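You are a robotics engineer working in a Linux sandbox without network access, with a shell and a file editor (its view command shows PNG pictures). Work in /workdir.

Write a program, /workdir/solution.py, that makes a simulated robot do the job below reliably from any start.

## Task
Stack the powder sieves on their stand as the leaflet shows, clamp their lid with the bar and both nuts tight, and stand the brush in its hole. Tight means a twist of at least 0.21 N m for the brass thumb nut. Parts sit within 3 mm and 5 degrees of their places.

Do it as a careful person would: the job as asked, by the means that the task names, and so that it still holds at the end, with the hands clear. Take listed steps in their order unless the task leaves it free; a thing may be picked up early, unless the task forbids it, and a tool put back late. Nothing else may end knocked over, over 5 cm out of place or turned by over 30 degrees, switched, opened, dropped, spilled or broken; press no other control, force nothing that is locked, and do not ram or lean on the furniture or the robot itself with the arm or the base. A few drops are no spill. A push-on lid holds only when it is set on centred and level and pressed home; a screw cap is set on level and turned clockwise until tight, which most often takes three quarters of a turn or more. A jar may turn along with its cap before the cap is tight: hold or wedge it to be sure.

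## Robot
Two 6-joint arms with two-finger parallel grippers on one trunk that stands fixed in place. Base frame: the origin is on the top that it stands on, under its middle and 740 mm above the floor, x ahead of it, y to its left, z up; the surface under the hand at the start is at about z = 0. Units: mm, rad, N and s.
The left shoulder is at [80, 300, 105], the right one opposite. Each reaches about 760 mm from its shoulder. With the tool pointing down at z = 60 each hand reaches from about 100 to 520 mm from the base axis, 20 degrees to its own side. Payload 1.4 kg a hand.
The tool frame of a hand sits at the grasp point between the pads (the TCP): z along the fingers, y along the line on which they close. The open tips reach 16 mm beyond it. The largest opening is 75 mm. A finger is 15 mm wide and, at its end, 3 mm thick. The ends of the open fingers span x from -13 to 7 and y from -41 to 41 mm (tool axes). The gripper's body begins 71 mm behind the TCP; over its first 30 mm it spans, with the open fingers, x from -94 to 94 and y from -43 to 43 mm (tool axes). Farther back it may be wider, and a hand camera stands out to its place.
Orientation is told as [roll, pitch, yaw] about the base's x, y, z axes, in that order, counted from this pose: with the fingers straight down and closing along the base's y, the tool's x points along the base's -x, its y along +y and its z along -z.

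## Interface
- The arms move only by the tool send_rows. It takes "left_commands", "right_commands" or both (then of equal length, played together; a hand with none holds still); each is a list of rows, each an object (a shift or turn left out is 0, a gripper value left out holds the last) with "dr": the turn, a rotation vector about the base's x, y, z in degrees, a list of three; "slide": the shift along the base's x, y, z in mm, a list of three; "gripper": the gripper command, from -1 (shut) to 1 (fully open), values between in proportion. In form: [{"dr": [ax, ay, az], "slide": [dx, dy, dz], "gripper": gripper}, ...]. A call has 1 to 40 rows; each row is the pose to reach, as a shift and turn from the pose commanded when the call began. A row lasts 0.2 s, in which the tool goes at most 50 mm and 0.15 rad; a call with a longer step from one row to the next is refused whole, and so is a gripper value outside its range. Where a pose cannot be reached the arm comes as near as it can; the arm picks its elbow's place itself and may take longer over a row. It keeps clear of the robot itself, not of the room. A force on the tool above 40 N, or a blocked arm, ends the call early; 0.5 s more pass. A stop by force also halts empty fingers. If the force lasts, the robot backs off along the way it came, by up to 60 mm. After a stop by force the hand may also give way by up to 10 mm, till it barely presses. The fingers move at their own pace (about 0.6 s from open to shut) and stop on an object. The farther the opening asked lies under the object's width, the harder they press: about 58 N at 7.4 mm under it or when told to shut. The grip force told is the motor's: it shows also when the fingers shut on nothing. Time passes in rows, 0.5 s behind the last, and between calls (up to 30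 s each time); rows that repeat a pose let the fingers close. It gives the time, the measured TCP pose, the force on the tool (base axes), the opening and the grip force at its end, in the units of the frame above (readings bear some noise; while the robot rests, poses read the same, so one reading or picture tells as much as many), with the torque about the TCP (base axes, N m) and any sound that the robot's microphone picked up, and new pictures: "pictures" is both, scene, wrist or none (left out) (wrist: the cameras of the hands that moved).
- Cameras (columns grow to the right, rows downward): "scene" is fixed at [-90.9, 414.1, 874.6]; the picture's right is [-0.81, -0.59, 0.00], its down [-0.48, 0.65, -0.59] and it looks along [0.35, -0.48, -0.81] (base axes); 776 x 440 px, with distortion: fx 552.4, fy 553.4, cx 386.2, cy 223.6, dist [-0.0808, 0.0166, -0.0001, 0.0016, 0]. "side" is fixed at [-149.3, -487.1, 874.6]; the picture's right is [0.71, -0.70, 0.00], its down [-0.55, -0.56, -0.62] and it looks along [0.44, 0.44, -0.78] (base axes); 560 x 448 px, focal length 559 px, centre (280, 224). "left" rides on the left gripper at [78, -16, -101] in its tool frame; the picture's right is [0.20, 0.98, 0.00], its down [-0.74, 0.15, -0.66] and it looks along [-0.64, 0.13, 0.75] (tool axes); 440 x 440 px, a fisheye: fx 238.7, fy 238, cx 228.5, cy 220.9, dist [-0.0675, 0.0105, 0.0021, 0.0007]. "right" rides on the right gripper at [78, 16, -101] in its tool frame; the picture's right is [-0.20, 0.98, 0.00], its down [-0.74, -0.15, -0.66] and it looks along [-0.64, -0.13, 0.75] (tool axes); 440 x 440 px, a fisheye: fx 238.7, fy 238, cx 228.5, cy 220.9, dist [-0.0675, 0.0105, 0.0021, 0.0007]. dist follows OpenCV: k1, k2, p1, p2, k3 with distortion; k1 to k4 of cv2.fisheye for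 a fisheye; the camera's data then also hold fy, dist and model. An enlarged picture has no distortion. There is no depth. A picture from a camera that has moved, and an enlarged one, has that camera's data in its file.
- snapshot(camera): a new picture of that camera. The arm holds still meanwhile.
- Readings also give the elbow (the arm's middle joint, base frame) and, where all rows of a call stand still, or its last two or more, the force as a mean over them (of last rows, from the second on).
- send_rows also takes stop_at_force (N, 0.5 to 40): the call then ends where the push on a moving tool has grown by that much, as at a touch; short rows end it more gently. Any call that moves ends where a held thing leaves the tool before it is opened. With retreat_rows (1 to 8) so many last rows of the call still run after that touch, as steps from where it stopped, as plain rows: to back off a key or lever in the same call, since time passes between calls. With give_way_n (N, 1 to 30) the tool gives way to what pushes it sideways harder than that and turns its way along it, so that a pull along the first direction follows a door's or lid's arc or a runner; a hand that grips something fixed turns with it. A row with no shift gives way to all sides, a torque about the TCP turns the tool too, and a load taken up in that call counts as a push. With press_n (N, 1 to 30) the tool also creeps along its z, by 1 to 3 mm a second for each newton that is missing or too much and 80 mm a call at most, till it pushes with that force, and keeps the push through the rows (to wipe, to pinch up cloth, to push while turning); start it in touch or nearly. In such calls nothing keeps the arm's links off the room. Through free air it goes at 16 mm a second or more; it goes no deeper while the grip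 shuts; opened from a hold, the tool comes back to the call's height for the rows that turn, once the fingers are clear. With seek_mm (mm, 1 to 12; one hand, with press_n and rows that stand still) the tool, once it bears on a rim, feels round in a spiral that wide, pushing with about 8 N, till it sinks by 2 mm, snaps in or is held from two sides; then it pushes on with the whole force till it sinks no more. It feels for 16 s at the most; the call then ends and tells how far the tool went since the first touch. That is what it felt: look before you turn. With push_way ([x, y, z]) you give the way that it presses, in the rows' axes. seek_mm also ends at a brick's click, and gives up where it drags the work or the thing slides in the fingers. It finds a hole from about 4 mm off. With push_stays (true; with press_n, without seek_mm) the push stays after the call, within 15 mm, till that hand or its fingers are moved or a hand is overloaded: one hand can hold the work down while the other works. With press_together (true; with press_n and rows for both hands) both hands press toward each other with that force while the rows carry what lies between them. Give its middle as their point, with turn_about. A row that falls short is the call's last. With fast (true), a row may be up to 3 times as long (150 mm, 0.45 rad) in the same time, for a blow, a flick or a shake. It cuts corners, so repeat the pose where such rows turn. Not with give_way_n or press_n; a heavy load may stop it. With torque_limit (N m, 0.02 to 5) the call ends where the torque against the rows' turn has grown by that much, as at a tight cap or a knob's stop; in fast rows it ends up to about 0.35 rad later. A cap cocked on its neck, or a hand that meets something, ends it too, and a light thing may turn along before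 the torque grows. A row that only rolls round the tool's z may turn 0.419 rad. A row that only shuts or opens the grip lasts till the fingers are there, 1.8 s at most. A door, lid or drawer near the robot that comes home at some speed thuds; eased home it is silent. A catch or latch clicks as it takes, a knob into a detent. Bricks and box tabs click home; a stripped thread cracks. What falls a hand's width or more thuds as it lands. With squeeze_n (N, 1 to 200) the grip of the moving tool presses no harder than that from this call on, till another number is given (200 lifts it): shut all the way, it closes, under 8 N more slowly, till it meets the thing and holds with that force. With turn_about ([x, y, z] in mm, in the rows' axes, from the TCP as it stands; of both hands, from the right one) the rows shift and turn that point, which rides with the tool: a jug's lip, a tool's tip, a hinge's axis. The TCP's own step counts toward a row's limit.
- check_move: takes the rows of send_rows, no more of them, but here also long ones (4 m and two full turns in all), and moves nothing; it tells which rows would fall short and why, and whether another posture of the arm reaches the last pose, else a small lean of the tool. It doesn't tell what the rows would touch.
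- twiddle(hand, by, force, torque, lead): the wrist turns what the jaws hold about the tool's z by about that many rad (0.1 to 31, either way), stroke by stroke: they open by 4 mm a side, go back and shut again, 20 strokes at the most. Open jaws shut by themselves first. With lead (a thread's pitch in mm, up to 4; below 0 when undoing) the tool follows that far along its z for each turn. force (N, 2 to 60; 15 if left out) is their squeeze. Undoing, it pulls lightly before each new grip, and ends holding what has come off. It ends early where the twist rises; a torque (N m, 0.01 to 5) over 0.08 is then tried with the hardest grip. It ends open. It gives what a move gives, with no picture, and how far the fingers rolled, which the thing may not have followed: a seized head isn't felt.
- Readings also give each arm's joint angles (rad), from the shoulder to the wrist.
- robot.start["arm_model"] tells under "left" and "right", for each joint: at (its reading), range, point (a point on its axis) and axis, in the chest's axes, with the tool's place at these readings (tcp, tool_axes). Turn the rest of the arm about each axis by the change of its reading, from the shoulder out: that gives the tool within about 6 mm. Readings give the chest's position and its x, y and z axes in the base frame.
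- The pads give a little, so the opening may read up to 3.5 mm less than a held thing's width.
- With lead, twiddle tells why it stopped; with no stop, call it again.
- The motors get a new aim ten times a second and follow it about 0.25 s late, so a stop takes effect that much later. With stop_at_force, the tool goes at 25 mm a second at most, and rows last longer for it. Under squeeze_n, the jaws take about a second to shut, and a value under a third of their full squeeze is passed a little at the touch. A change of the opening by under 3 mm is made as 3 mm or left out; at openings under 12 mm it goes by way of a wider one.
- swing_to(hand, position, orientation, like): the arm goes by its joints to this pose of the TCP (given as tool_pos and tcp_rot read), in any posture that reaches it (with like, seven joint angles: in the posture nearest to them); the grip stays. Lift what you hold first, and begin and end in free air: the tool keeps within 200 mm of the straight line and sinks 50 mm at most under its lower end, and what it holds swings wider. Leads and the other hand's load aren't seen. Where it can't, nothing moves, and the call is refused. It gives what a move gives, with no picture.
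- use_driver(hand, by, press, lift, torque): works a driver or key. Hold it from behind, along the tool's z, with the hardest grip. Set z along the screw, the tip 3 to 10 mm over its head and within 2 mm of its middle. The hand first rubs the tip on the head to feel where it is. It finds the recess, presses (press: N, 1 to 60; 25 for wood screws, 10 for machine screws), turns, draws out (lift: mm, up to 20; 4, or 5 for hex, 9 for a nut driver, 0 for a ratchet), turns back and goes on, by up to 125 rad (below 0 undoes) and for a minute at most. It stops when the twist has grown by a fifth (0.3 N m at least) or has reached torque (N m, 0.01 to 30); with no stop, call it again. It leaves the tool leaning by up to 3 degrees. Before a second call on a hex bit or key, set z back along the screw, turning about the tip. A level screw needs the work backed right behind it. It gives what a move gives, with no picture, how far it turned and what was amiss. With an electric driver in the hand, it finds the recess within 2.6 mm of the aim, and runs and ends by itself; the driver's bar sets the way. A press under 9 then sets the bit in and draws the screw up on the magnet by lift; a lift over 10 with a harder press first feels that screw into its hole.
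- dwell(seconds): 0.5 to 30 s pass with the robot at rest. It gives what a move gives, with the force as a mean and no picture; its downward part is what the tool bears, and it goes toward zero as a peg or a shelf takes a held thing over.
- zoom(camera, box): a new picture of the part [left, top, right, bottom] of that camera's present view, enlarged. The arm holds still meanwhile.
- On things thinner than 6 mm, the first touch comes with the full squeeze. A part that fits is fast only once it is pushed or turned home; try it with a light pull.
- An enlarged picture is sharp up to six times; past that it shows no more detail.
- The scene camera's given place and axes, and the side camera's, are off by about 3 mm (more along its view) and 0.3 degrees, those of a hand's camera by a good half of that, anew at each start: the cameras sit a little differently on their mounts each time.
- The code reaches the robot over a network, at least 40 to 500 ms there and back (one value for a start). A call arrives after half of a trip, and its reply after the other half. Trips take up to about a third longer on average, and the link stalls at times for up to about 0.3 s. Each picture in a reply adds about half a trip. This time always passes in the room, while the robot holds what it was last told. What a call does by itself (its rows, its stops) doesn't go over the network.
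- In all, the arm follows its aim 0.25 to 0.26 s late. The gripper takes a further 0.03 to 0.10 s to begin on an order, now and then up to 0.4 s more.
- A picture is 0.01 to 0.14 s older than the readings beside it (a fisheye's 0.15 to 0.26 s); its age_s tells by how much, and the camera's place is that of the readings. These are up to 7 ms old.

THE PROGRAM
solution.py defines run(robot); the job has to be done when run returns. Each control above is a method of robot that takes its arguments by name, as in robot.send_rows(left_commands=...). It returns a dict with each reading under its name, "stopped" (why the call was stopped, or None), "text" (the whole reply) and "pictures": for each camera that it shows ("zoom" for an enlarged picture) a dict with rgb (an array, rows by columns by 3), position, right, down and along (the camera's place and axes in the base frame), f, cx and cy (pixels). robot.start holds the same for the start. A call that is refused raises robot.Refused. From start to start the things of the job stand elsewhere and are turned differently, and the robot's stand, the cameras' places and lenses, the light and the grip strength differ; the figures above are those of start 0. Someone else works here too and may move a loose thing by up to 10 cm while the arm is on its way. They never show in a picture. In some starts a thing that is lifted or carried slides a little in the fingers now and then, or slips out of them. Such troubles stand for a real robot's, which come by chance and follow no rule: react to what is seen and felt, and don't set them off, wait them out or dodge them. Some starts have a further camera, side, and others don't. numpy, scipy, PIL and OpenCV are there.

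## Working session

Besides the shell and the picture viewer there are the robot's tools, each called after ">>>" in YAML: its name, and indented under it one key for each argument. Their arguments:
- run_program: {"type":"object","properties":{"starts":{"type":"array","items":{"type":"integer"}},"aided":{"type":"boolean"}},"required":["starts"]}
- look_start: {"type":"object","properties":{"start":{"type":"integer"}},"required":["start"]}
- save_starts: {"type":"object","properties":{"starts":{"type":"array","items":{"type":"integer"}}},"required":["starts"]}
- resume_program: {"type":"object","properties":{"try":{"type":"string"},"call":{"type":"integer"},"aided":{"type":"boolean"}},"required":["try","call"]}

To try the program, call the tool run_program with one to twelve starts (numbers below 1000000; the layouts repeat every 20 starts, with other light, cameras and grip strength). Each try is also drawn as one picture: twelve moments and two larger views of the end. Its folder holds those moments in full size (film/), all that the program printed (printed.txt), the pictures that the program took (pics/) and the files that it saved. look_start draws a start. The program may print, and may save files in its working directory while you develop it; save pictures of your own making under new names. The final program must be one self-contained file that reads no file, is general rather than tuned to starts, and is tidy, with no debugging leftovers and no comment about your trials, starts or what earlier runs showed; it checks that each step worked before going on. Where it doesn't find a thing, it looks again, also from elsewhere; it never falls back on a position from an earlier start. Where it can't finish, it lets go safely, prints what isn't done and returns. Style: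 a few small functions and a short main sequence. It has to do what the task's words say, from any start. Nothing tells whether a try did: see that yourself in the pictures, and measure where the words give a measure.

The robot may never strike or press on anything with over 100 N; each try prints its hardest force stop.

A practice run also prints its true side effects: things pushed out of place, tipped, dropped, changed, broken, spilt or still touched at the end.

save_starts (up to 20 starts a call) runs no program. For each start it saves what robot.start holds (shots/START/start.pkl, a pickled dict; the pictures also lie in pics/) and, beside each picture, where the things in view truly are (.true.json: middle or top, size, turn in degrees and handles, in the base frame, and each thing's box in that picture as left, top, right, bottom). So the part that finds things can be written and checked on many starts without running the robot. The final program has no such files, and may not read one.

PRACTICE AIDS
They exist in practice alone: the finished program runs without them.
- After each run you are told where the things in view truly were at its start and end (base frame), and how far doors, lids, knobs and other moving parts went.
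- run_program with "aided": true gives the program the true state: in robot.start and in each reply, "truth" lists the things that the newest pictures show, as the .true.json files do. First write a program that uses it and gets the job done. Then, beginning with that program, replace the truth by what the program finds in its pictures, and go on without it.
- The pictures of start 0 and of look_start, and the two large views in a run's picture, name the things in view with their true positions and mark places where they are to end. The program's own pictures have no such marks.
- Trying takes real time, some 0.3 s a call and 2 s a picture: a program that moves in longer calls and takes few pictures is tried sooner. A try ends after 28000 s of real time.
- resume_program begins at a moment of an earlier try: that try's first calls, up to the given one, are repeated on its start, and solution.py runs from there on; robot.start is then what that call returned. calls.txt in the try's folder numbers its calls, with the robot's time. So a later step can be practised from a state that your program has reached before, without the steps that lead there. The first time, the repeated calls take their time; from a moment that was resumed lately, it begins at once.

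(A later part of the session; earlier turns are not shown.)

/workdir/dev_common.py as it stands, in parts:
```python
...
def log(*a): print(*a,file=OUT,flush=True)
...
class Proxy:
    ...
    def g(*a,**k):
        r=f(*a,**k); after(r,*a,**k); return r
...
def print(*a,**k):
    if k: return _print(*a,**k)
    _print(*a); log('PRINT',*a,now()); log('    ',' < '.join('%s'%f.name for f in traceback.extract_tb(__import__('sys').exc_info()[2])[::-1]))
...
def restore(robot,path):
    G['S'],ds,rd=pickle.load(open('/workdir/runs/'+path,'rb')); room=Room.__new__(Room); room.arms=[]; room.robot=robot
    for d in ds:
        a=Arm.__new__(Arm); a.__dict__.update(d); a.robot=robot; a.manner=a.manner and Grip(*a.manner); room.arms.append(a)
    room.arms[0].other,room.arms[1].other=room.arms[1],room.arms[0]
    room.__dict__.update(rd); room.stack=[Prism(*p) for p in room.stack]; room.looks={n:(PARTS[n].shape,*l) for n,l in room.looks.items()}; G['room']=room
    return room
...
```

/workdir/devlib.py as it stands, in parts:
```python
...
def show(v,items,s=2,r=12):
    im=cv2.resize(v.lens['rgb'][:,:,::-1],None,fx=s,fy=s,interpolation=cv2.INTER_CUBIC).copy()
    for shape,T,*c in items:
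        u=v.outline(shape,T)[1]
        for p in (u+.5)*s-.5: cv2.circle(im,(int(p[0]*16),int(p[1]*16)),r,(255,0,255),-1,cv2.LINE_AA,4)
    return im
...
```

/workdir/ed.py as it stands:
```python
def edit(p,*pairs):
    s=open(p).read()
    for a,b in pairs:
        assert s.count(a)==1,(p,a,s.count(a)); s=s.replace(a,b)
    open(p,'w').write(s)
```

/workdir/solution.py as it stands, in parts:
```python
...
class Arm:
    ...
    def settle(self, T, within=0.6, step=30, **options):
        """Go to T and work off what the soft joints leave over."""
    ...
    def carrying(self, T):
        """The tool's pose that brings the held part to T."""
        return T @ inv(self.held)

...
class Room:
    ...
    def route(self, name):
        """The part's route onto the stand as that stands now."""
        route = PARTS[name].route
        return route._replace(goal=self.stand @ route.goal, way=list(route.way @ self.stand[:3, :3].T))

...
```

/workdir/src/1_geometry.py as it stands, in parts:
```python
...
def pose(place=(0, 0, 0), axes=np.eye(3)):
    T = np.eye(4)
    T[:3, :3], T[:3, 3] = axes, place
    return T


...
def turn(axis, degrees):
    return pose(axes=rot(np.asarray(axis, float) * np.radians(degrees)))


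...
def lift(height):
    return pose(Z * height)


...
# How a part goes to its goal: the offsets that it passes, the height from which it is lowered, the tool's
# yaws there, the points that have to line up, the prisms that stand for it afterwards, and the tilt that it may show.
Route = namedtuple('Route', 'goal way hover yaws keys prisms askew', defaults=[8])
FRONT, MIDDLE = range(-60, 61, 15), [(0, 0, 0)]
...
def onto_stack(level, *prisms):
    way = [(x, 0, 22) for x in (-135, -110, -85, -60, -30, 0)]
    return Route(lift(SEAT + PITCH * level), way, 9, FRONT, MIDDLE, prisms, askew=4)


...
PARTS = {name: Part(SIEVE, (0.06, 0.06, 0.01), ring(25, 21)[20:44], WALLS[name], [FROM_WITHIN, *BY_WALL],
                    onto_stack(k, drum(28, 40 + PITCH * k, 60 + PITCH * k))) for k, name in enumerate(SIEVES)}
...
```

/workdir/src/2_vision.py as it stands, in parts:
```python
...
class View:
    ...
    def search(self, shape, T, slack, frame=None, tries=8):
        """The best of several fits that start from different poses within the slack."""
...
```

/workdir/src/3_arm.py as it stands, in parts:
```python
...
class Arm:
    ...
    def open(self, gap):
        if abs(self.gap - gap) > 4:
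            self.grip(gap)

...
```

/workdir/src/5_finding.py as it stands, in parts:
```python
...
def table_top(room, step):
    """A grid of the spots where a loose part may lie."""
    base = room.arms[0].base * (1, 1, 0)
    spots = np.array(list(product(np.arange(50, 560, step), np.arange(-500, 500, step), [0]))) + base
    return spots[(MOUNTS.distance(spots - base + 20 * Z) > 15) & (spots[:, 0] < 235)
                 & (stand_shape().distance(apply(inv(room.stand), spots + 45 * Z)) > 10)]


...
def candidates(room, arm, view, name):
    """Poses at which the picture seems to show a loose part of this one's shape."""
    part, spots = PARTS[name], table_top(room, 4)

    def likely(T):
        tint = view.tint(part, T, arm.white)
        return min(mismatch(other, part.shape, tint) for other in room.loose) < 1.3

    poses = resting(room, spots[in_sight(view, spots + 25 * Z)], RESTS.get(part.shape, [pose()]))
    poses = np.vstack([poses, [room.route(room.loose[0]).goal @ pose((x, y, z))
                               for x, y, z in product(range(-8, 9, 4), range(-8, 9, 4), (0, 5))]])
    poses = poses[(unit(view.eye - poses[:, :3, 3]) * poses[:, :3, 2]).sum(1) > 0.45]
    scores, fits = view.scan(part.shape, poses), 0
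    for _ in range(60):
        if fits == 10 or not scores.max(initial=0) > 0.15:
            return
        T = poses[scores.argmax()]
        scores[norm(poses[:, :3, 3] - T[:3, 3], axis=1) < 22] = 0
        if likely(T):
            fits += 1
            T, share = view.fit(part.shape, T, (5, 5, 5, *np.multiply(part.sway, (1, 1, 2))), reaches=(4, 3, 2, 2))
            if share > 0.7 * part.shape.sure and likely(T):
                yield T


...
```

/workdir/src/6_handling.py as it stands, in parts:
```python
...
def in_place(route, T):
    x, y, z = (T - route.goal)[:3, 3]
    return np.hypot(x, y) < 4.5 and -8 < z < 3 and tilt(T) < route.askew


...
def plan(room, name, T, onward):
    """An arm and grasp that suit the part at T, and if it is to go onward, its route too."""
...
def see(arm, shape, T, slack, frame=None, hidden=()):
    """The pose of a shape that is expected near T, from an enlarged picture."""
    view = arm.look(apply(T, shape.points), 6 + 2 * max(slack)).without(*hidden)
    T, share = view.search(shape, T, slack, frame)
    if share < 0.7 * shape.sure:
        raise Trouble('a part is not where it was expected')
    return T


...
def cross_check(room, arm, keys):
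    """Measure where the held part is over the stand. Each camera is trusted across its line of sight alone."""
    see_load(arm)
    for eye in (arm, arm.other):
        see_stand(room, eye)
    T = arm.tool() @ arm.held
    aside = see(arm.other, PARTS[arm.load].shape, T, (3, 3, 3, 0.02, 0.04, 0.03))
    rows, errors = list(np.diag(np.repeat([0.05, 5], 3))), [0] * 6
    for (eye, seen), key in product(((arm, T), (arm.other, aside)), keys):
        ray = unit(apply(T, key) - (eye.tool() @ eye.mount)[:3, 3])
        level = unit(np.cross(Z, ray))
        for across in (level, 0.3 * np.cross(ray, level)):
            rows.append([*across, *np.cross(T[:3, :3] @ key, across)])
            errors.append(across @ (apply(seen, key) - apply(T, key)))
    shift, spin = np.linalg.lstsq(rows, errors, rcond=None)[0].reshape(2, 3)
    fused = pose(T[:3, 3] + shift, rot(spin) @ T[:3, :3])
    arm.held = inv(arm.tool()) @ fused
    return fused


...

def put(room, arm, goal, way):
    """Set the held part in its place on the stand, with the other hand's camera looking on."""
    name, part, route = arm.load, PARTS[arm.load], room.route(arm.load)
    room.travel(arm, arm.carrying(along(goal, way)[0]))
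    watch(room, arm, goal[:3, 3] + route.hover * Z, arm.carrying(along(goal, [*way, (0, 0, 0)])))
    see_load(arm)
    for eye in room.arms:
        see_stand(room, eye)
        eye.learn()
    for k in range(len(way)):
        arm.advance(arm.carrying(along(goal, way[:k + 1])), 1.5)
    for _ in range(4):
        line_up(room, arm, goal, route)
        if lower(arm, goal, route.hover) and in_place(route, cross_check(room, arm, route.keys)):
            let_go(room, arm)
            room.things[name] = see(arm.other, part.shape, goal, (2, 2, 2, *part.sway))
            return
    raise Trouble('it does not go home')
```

```bash
cd /workdir; grep -H 'PRINT' runs/0{29,30,33,34}_start*/log.txt | grep -v 'tightening\|not found: bar' | cut -c6-150; echo; python3 - <<'E'
import re,glob,numpy as np
for path in sorted(glob.glob('runs/03[34]_start*/log.txt')):
    holder=None; phase='survey'; n=0
    for l in open(path):
        m=re.search(r"^ plan .*\('(\w)",l)
        if m: holder=m.group(1); phase='pick'
        if l.startswith('   grip'): phase='held'; n=0
        if l.startswith('  let go'): phase='after'
        if l.startswith(' view'): phase='survey'
        if l.startswith('SAVED tight'): phase='tight'
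        m=re.match(r'\s+see \d+ (\w) (\w+) d \[(.*?)\] (\S+) at \[(.*?)\] t\d+ ?(?:TRUE \w+ \[(.*?)\])?',l)
        if not m: continue
        d=np.array(list(map(float,m.group(3).split())))
        if phase=='held' and m.group(1)==holder and m.group(2)!='stand':
            n+=1
            if np.linalg.norm(d[:3])>3.5 or np.linalg.norm(d[3:5])>4: print('slide',path[5:16],n,l.strip()[:130])
        if phase=='survey' and m.group(6) and float(m.group(4))>0.47 and m.group(2)!='stand':
            at,tr=(np.array(list(map(float,g.split()))) for g in m.group(5,6))
            if np.linalg.norm(at-tr)>14: print('false',path[5:16],l.strip()[:130])
E
```

```text
030_start0/log.txt:PRINT bar: it cannot be taken where it lies [t804 c626 cpu105 22:47]
030_start12/log.txt:PRINT bar: there is no room for the hand [t973 c787 cpu121 22:50]
030_start12/log.txt:PRINT bar: there is no place to lay it down [t973 c787 cpu125 22:50]
030_start12/log.txt:PRINT bar: there is no place to lay it down [t973 c787 cpu129 22:50]
030_start12/log.txt:PRINT bar: there is no place to lay it down [t973 c787 cpu133 22:51]
030_start12/log.txt:PRINT bar: there is no place to lay it down [t973 c787 cpu137 22:51]
030_start12/log.txt:PRINT bar: there is no place to lay it down [t973 c787 cpu141 22:51]
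030_start12/log.txt:PRINT bar: there is no place to lay it down [t973 c787 cpu145 22:51]
030_start12/log.txt:PRINT bar: there is no place to lay it down [t973 c787 cpu148 22:51]
030_start12/log.txt:PRINT bar: there is no place to lay it down [t973 c787 cpu151 22:51]
030_start12/log.txt:PRINT bar: there is no place to lay it down [t973 c787 cpu154 22:51]
030_start12/log.txt:PRINT bar: there is no place to lay it down [t973 c787 cpu158 22:51]
030_start12/log.txt:PRINT bar: there is no place to lay it down [t973 c787 cpu162 22:51]
030_start19/log.txt:PRINT red: a part is not where it was expected [t644 c440 cpu75 22:43]
030_start19/log.txt:PRINT bar: a part is not where it was expected [t1028 c712 cpu124 22:51]
030_start19/log.txt:PRINT bar: it cannot be taken where it lies [t1085 c735 cpu139 22:52]
030_start19/log.txt:PRINT bar: it cannot be taken where it lies [t1113 c752 cpu146 22:52]
030_start19/log.txt:PRINT bar: it cannot be taken where it lies [t1142 c768 cpu152 22:53]
030_start19/log.txt:PRINT bar: it cannot be taken where it lies [t1172 c784 cpu159 22:53]
030_start19/log.txt:PRINT bar: it cannot be taken where it lies [t1200 c800 cpu165 22:54]
030_start19/log.txt:PRINT bar: it cannot be taken where it lies [t1229 c816 cpu172 22:54]
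030_start4/log.txt:PRINT lid: stopped in row 5 (right hand): the held thing left the tool; the commanded pose is now the measured one [t970 c717 
030_start4/log.txt:PRINT left nut: it does not go home [t1326 c1015 cpu156 22:56]
030_start7/log.txt:PRINT left nut: it does not go home [t1291 c1009 cpu151 22:56]
033_start11/log.txt:PRINT lid: it cannot be taken where it lies [t760 c592 cpu94 02:22]
033_start14/log.txt:PRINT black: a part is not where it was expected [t750 c621 cpu123 02:22]
033_start6/log.txt:PRINT lid: stopped in row 7 (left hand): the held thing left the tool; the commanded pose is now the measured one [t814 c577 c
034_start18/log.txt:PRINT lid: a part is not where it was expected [t675 c541 cpu119 03:43]
034_start18/log.txt:PRINT right nut: a part is not where it was expected [t957 c798 cpu153 03:49]
034_start2/log.txt:PRINT bar: a part is not where it was expected [t960 c791 cpu170 03:49]
034_start3/log.txt:PRINT pan: a part is not where it was expected [t140 c86 cpu44 03:30]
034_start4/log.txt:PRINT pan: stopped in row 7 (right hand): the held thing left the tool; the commanded pose is now the measured one [t173 c106 

false 033_start11 see 23 l lid d [-1.4  1.6 -2.4 -0.4  2.   0. ] 0.54 at [-4.9  4.8 32.8] t4 TRUE lid [-117. -209.    3.] t7 y91
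slide 033_start11 4 see 166 l sieve d [ 3.3  0.6 -1.8 -0.1 -0.5 -0. ] 0.78 at [  1.8  -3.9 163. ] t1 TRUE black [  1.  -2. 166.] t2 y59
slide 033_start11 5 see 170 l sieve d [ 3.9  0.7 -1.9 -0.  -0.4 -0. ] 0.83 at [  1.9  -2.3 152.4] t1 TRUE black [ -2.  -1. 155.] t2 y59
slide 033_start12 1 see 150 l sieve d [ 0.2 -1.  -0.3 -0.5 10.3  0. ] 0.79 at [-124.4  175.4   44.1] t10 TRUE red [-116.  177.   43.] t10 y-172
slide 033_start12 4 see 320 r brush d [ 2.  -0.3  3.   0.3  2.7 -0. ] 0.60 at [-22.3 -88.2  38.9] t3 TRUE brush [-28.  -85.   40.5] t0 y-92
slide 033_start14 8 see 322 r nut d [ 0.8  3.5  0.6 -0.  -0.3 12.9] 0.71 at [ -2.  -55.4 212.8] t0 TRUE nut [ -3. -54. 214.] t0 y178
slide 033_start14 21 see 348 r nut d [-5.7 -2.4 -0.1  0.1  0.1  6.3] 0.49 at [-11.5 -56.8 207.3] t0 TRUE nut [-15. -55. 208.] t0 y175
slide 033_start14 22 see 350 r nut d [-1.5  6.8  0.   0.1 -0.3  9.4] 0.64 at [-14.4 -55.2 206.6] t0 TRUE nut [-15. -55. 208.] t0 y176
slide 033_start17 4 see 237 l nut d [-5.7  0.9  3.2 -0.   0.  -0.1] 0.73 at [ -0.3 -48.9 229. ] t0 TRUE nut [  0. -54. 227.] t1 y-30
slide 033_start17 5 see 241 l nut d [-4.7  0.7  0.7  0.2  0.6  0.3] 0.72 at [ -1.3 -50.4 212.8] t1 TRUE nut [  0. -55. 215.] t0 y-30
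slide 033_start19 1 see 149 l sieve d [ 1.6 -1.5 -0.5  0.1  7.5 -0. ] 0.80 at [-119.3  245.4   48.5] t20 TRUE red [-119.  246.   48.] t20 y-162
slide 033_start19 3 see 327 r brush d [ 3.4 -0.7  0.6  0.1 -2.4  0. ] 0.65 at [-38.3 -80.1  44.7] t3 TRUE brush [-47.  -81.   45.5] t5 y-85
slide 033_start6/ 4 see 256 l nut d [-6.   1.   3.5  0.1  0.  -0.1] 0.71 at [ -0.9 -48.8 229.1] t0 TRUE nut [ -1. -54. 226.] t0 y180
slide 033_start6/ 5 see 260 l nut d [-7.5  1.2  3.4  0.1  0.  -0. ] 0.78 at [ -0.6 -47.2 217.3] t0 TRUE nut [  0. -55. 215.] t0 y180
false 034_start10 see 31 r brush d [ 1.8  6.5  4.5 -1.   0.1  0. ] 0.50 at [ 35.3 154.8  16.8] t4 TRUE brush [ 140.  -283.    12.5] t0 y-90
slide 034_start10 4 see 303 r brush d [ 0.9 -0.2  3.4  0.2  2.1 -0. ] 0.65 at [-22.1 -89.2  39.2] t2 TRUE brush [-22.  -89.   40.5] t0 y-75
slide 034_start13 1 see 217 l bar d [ 1.4  4.9 -0.1  0.1 -0.6  0.3] 0.73 at [138.1 193.4  20.9] t0 TRUE bar [140. 195.  24.] t0 y-90
slide 034_start15 6 see 169 r sieve d [ 3.  -0.5 -2.  -0.2  0.2 -0. ] 0.78 at [  2.    1.9 161. ] t0 TRUE black [ -2.   2. 163.] t0 y-45
slide 034_start15 1 see 197 l bar d [ 1.4  0.6 -3.4  0.1 -0.4 -0.4] 0.75 at [137.1 193.5  19.2] t1 TRUE bar [140. 195.  24.] t0 y-90
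slide 034_start15 4 see 272 r brush d [ 2.7 -0.3  3.8 -0.   2.1  0. ] 0.59 at [-20.8 -87.6  39.5] t2 TRUE brush [-23.  -86.   41.5] t1 y-91
slide 034_start18 1 see 194 l bar d [ 4.9 -3.8  6.6 -0.2 -0.9 -0.3] 0.72 at [138.2 194.4  22.3] t0 TRUE bar [140. 195.  24.] t0 y-90
slide 034_start18 4 see 255 l nut d [-6.7  0.8  1.5  0.  -0.   0.1] 0.74 at [ -0.9 -48.1 227.3] t0 TRUE nut [  0. -55. 229.] t0 y90
slide 034_start18 5 see 259 l nut d [-6.5  0.6 -0.   0.   0.1 -0. ] 0.76 at [ -1.6 -49.4 213.2] t0 TRUE nut [  0. -55. 218.] t0 y90
false 034_start2/ see 341 r bar d [-1.2 -0.1  2.5 -0.4 -0.6  1.3] 0.53 at [ 212.4 -164.8   26.9] t1 TRUE bar [  0.  -1. 200.] t0 y-90
false 034_start2/ see 368 r bar d [-0.9  0.7  0.4 -0.2  0.2  0. ] 0.51 at [ 220.7 -163.2   25.6] t1 TRUE bar [  0.  -1. 200.] t0 y-90
slide 034_start3/ 1 see 227 r nut d [  1.2  -3.7  -2.2   0.3  -1.1 -14.2] 0.80 at [144.7 -55.2  10.2] t0 TRUE nut [145. -52.  12.] t0 y149
slide 034_start4/ 1 see 78 l sieve d [-0.4 -0.9 -1.  -0.5  5.8  0. ] 0.79 at [-128.4  265.3   48.4] t12 TRUE white [-126.  266.   48.] t12 y-173
slide 034_start5/ 1 see 136 l sieve d [-2.6 -0.2 -1.8  1.5  5.9  0. ] 0.83 at [-128.9  226.2   42.9] t7 TRUE red [-121.  229.   43.] t6 y-92
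slide 034_start5/ 1 see 233 r nut d [  2.2   2.1  -3.    0.4  -0.8 -13.5] 0.75 at [ 109.3 -108.8    9.5] t1 TRUE nut [ 112. -111.   12.] t0 y117
false 034_start7/ see 31 r sieve d [ 1.7 -0.6  6.8  0.5 -1.1 -0. ] 0.53 at [-118.6 -223.9    5.5] t2 TRUE pan [  14. -263.   12.] t0 y0
slide 034_start8/ 1 see 146 l sieve d [-1.1 -0.4 -1.  -0.  11.9  0. ] 0.77 at [-129.3  202.2   45.7] t8 TRUE red [-126.  204.   46.] t9 y-63
slide 034_start8/ 1 see 205 l bar d [ 1.5 -3.5  0.3 -0.2  0.1 -0.1] 0.77 at [137.  193.5  21.7] t0 TRUE bar [140. 195.  24.] t0 y-90
false 034_start9/ see 41 l sieve d [-4.3  0.7 -9.9 -1.8  1.2 -0. ] 0.59 at [-0.9 -1.  14.4] t4 TRUE white [-118.  -50.    0.] t0 y172
```

```bash
cd /workdir; python3 - <<'E'
from ed import edit
edit('src/6_handling.py',
("if share < 0.7 * shape.sure:","if share < 0.6 * shape.sure:"),
("aside = see(arm.other, PARTS[arm.load].shape, T, (3, 3, 3, 0.02, 0.04, 0.03))","aside = see(arm.other, PARTS[arm.load].shape, T, (5, 5, 5, 0.02, 0.04, 0.03))"),
("def put(room, arm, goal, way):",'''def centre(room, arm, goal, route):
    """Shift the lowered part to the middle of its play; tells whether it is in place."""
    T = cross_check(room, arm, route.keys)
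    for _ in range(3):
        if in_place(route, T) and norm((T - goal)[:2, 3]) > route.aside:
            arm.settle(arm.carrying(goal @ lift(-0.5)), 0.5, 4)
            T = cross_check(room, arm, route.keys)
    return in_place(route, T)


def put(room, arm, goal, way):'''),
("in_place(route, cross_check(room, arm, route.keys)):","centre(room, arm, goal, route):"))
edit('src/1_geometry.py',
("and the tilt that it may show.","and the tilt and offset that may stay."),
("'goal way hover yaws keys prisms askew', defaults=[8])","'goal way hover yaws keys prisms askew aside', defaults=[8, 5])"),
("prisms, askew=4)","prisms, askew=4, aside=1.2)"))
edit('src/5_finding.py',
("    part, spots = PARTS[name], table_top(room, 4)\n","    part, spots, route = PARTS[name], table_top(room, 4), room.route(room.loose[0])\n"),
("""    poses = np.vstack([poses, [room.route(room.loose[0]).goal @ pose((x, y, z))
                               for x, y, z in product(range(-8, 9, 4), range(-8, 9, 4), (0, 5))]])
""","""    if room.last_seen is not None and norm((room.last_seen - route.goal[:3, 3])[:2]) < 80:
        shifts = product(range(-8, 9, 4), range(-8, 9, 4), (0, 5))
        poses = np.vstack([poses, [route.goal @ pose(shift) @ turn(Z, route.yaws[0]) for shift in shifts]])
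"""))
E
./build.sh dev_common.py; cat devlib.py; cat > t_bar.py <<'E'
import solution as s, numpy as np
class R:
    class Refused(Exception): pass
    def check_move(self,**k): return {'text':''}
for st in ('034_start2','034_start15','034_start8'):
    room=s.restore(R(),st+'/state_bar.pkl')
    T0=room.things['bar']; out=[]
    for dx,dy,yaw in [(0,60,0),(-80,0,0),(60,-50,0),(-60,-60,30),(-70,50,-30),(-60,0,60),(-60,0,90),(-50,30,-60)]:
        T=s.pose((140+dx,195+dy,12))@s.turn(s.Z,90+yaw); room.things['bar']=T
        p=s.plan(room,'bar',T,True); q=p or s.plan(room,'bar',T,False)
        out.append('%s%s'%('' if p else 'relay ',q and (q.arm.side[0],q.lean,int(q.start.ease))))
    print(st,out)
E
time python3 t_bar.py
```

```text
1387 solution.py
import pickle,sys,glob,json
exec(''.join(open(f).read() for f in sorted(glob.glob('/workdir/src/*.py'))))
from mont import mont
np.set_printoptions(precision=2,suppress=True,linewidth=170)
def show(v,items,s=2,r=12):
    im=cv2.resize(v.lens['rgb'][:,:,::-1],None,fx=s,fy=s,interpolation=cv2.INTER_CUBIC).copy()
    for shape,T,*c in items:
        u=v.outline(shape,T)[1]
        for p in (u+.5)*s-.5: cv2.circle(im,(int(p[0]*16),int(p[1]*16)),r,(255,0,255),-1,cv2.LINE_AA,4)
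    return im
def loadv(f):
    tag,lens,png,cam,Ts,dep,stack=pickle.load(open(f,'rb')); v=View(dict(lens,rgb=cv2.imdecode(png,1)),cam); v.depth=cv2.imdecode(dep,-1).astype(np.float32); v.Ts=Ts; v.stack=[Prism(*p) for p in stack]; return v
def start_truth(run):
    l=open(run+'/log.txt').readline(); S=np.array(l[3:l.index(']')].split(),float); return S,eval(l[l.index(']')+1:])
class Fake:
    def __init__(s,i): s.start=pickle.load(open(f'shots/{i%20}/start.pkl','rb'))
    def check_move(s,**k): return {'text':''}
def restore(path,i=0):
    S,ds,rd=pickle.load(open('/workdir/runs/'+path,'rb')); room=Room.__new__(Room); room.arms=[]; room.robot=robot=Fake(i)
    for d in ds:
        a=Arm.__new__(Arm); a.__dict__.update(d); a.robot=robot; a.manner=a.manner and Grip(*a.manner); room.arms.append(a)
    room.arms[0].other,room.arms[1].other=room.arms[1],room.arms[0]
    room.__dict__.update(rd); room.stack=[Prism(*p) for p in room.stack]; room.looks={n:(PARTS[n].shape,*l) for n,l in room.looks.items()}
    return room,S
034_start2 ["('l', 35, 8)", "('l', 35, 8)", "('l', 35, 8)", "('l', 35, 8)", "('l', 35, 8)", "('l', 35, 8)", "('l', 35, 8)", "('l', 35, 8)"]
034_start15 ["('l', 35, 8)", "('l', 35, 8)", "('l', 35, 8)", "('l', 35, 8)", "('l', 35, 8)", "('l', 35, 8)", "('l', 35, 8)", "('l', 35, 8)"]
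034_start8 ["('l', 40, 8)", "('l', 40, 8)", "('l', 40, 8)", "('l', 40, 8)", "('l', 40, 8)", "('l', 40, 8)", "('l', 40, 8)", "('l', 40, 8)"]
real	0m10.855s
user	0m10.755s
sys	0m0.148s
```

```bash
cd /workdir; ls; wc -l src/*.py; cat build.sh
```

```text
__pycache__
acc.py
ana.py
bak
build.sh
common.py
dev_common.py
dev_exp.py
dev_exp_lidbar.py
dev_first.py
dev_job.py
dev_place.py
dev_survey.py
dev_util.py
dev_x.py
devlib.py
dims.py
ed.py
exp.py
kin.py
last.sh
log.txt
mont.py
pics
runs
shots
sl.py
solution.py
src
src_old
start0
t1.py
t10.py
t11.py
t12.py
t13.py
t14.py
t15.py
t16.py
t17.py
t18.py
t19.py
t2.py
t20.py
t21.py
t22.py
t23.py
t24.py
t25.py
t26.py
t27.py
t28.py
t29.py
t3.py
t30.py
t31.py
t32.py
t33.py
t34.py
t35.npy
t35.py
t36.py
t37.py
t4.py
t5.py
t6.py
t7.py
t8.py
t9.py
t_bar.py
truthlib.py
v
vis.py
  224 src/1_geometry.py
  158 src/2_vision.py
  242 src/3_arm.py
   98 src/4_room.py
  182 src/5_finding.py
  225 src/6_handling.py
  141 src/7_job.py
 1270 total
#!/bin/bash
cd /workdir; cat src/*.py "$@" > solution.py; python3 -m py_compile solution.py && wc -l solution.py
```

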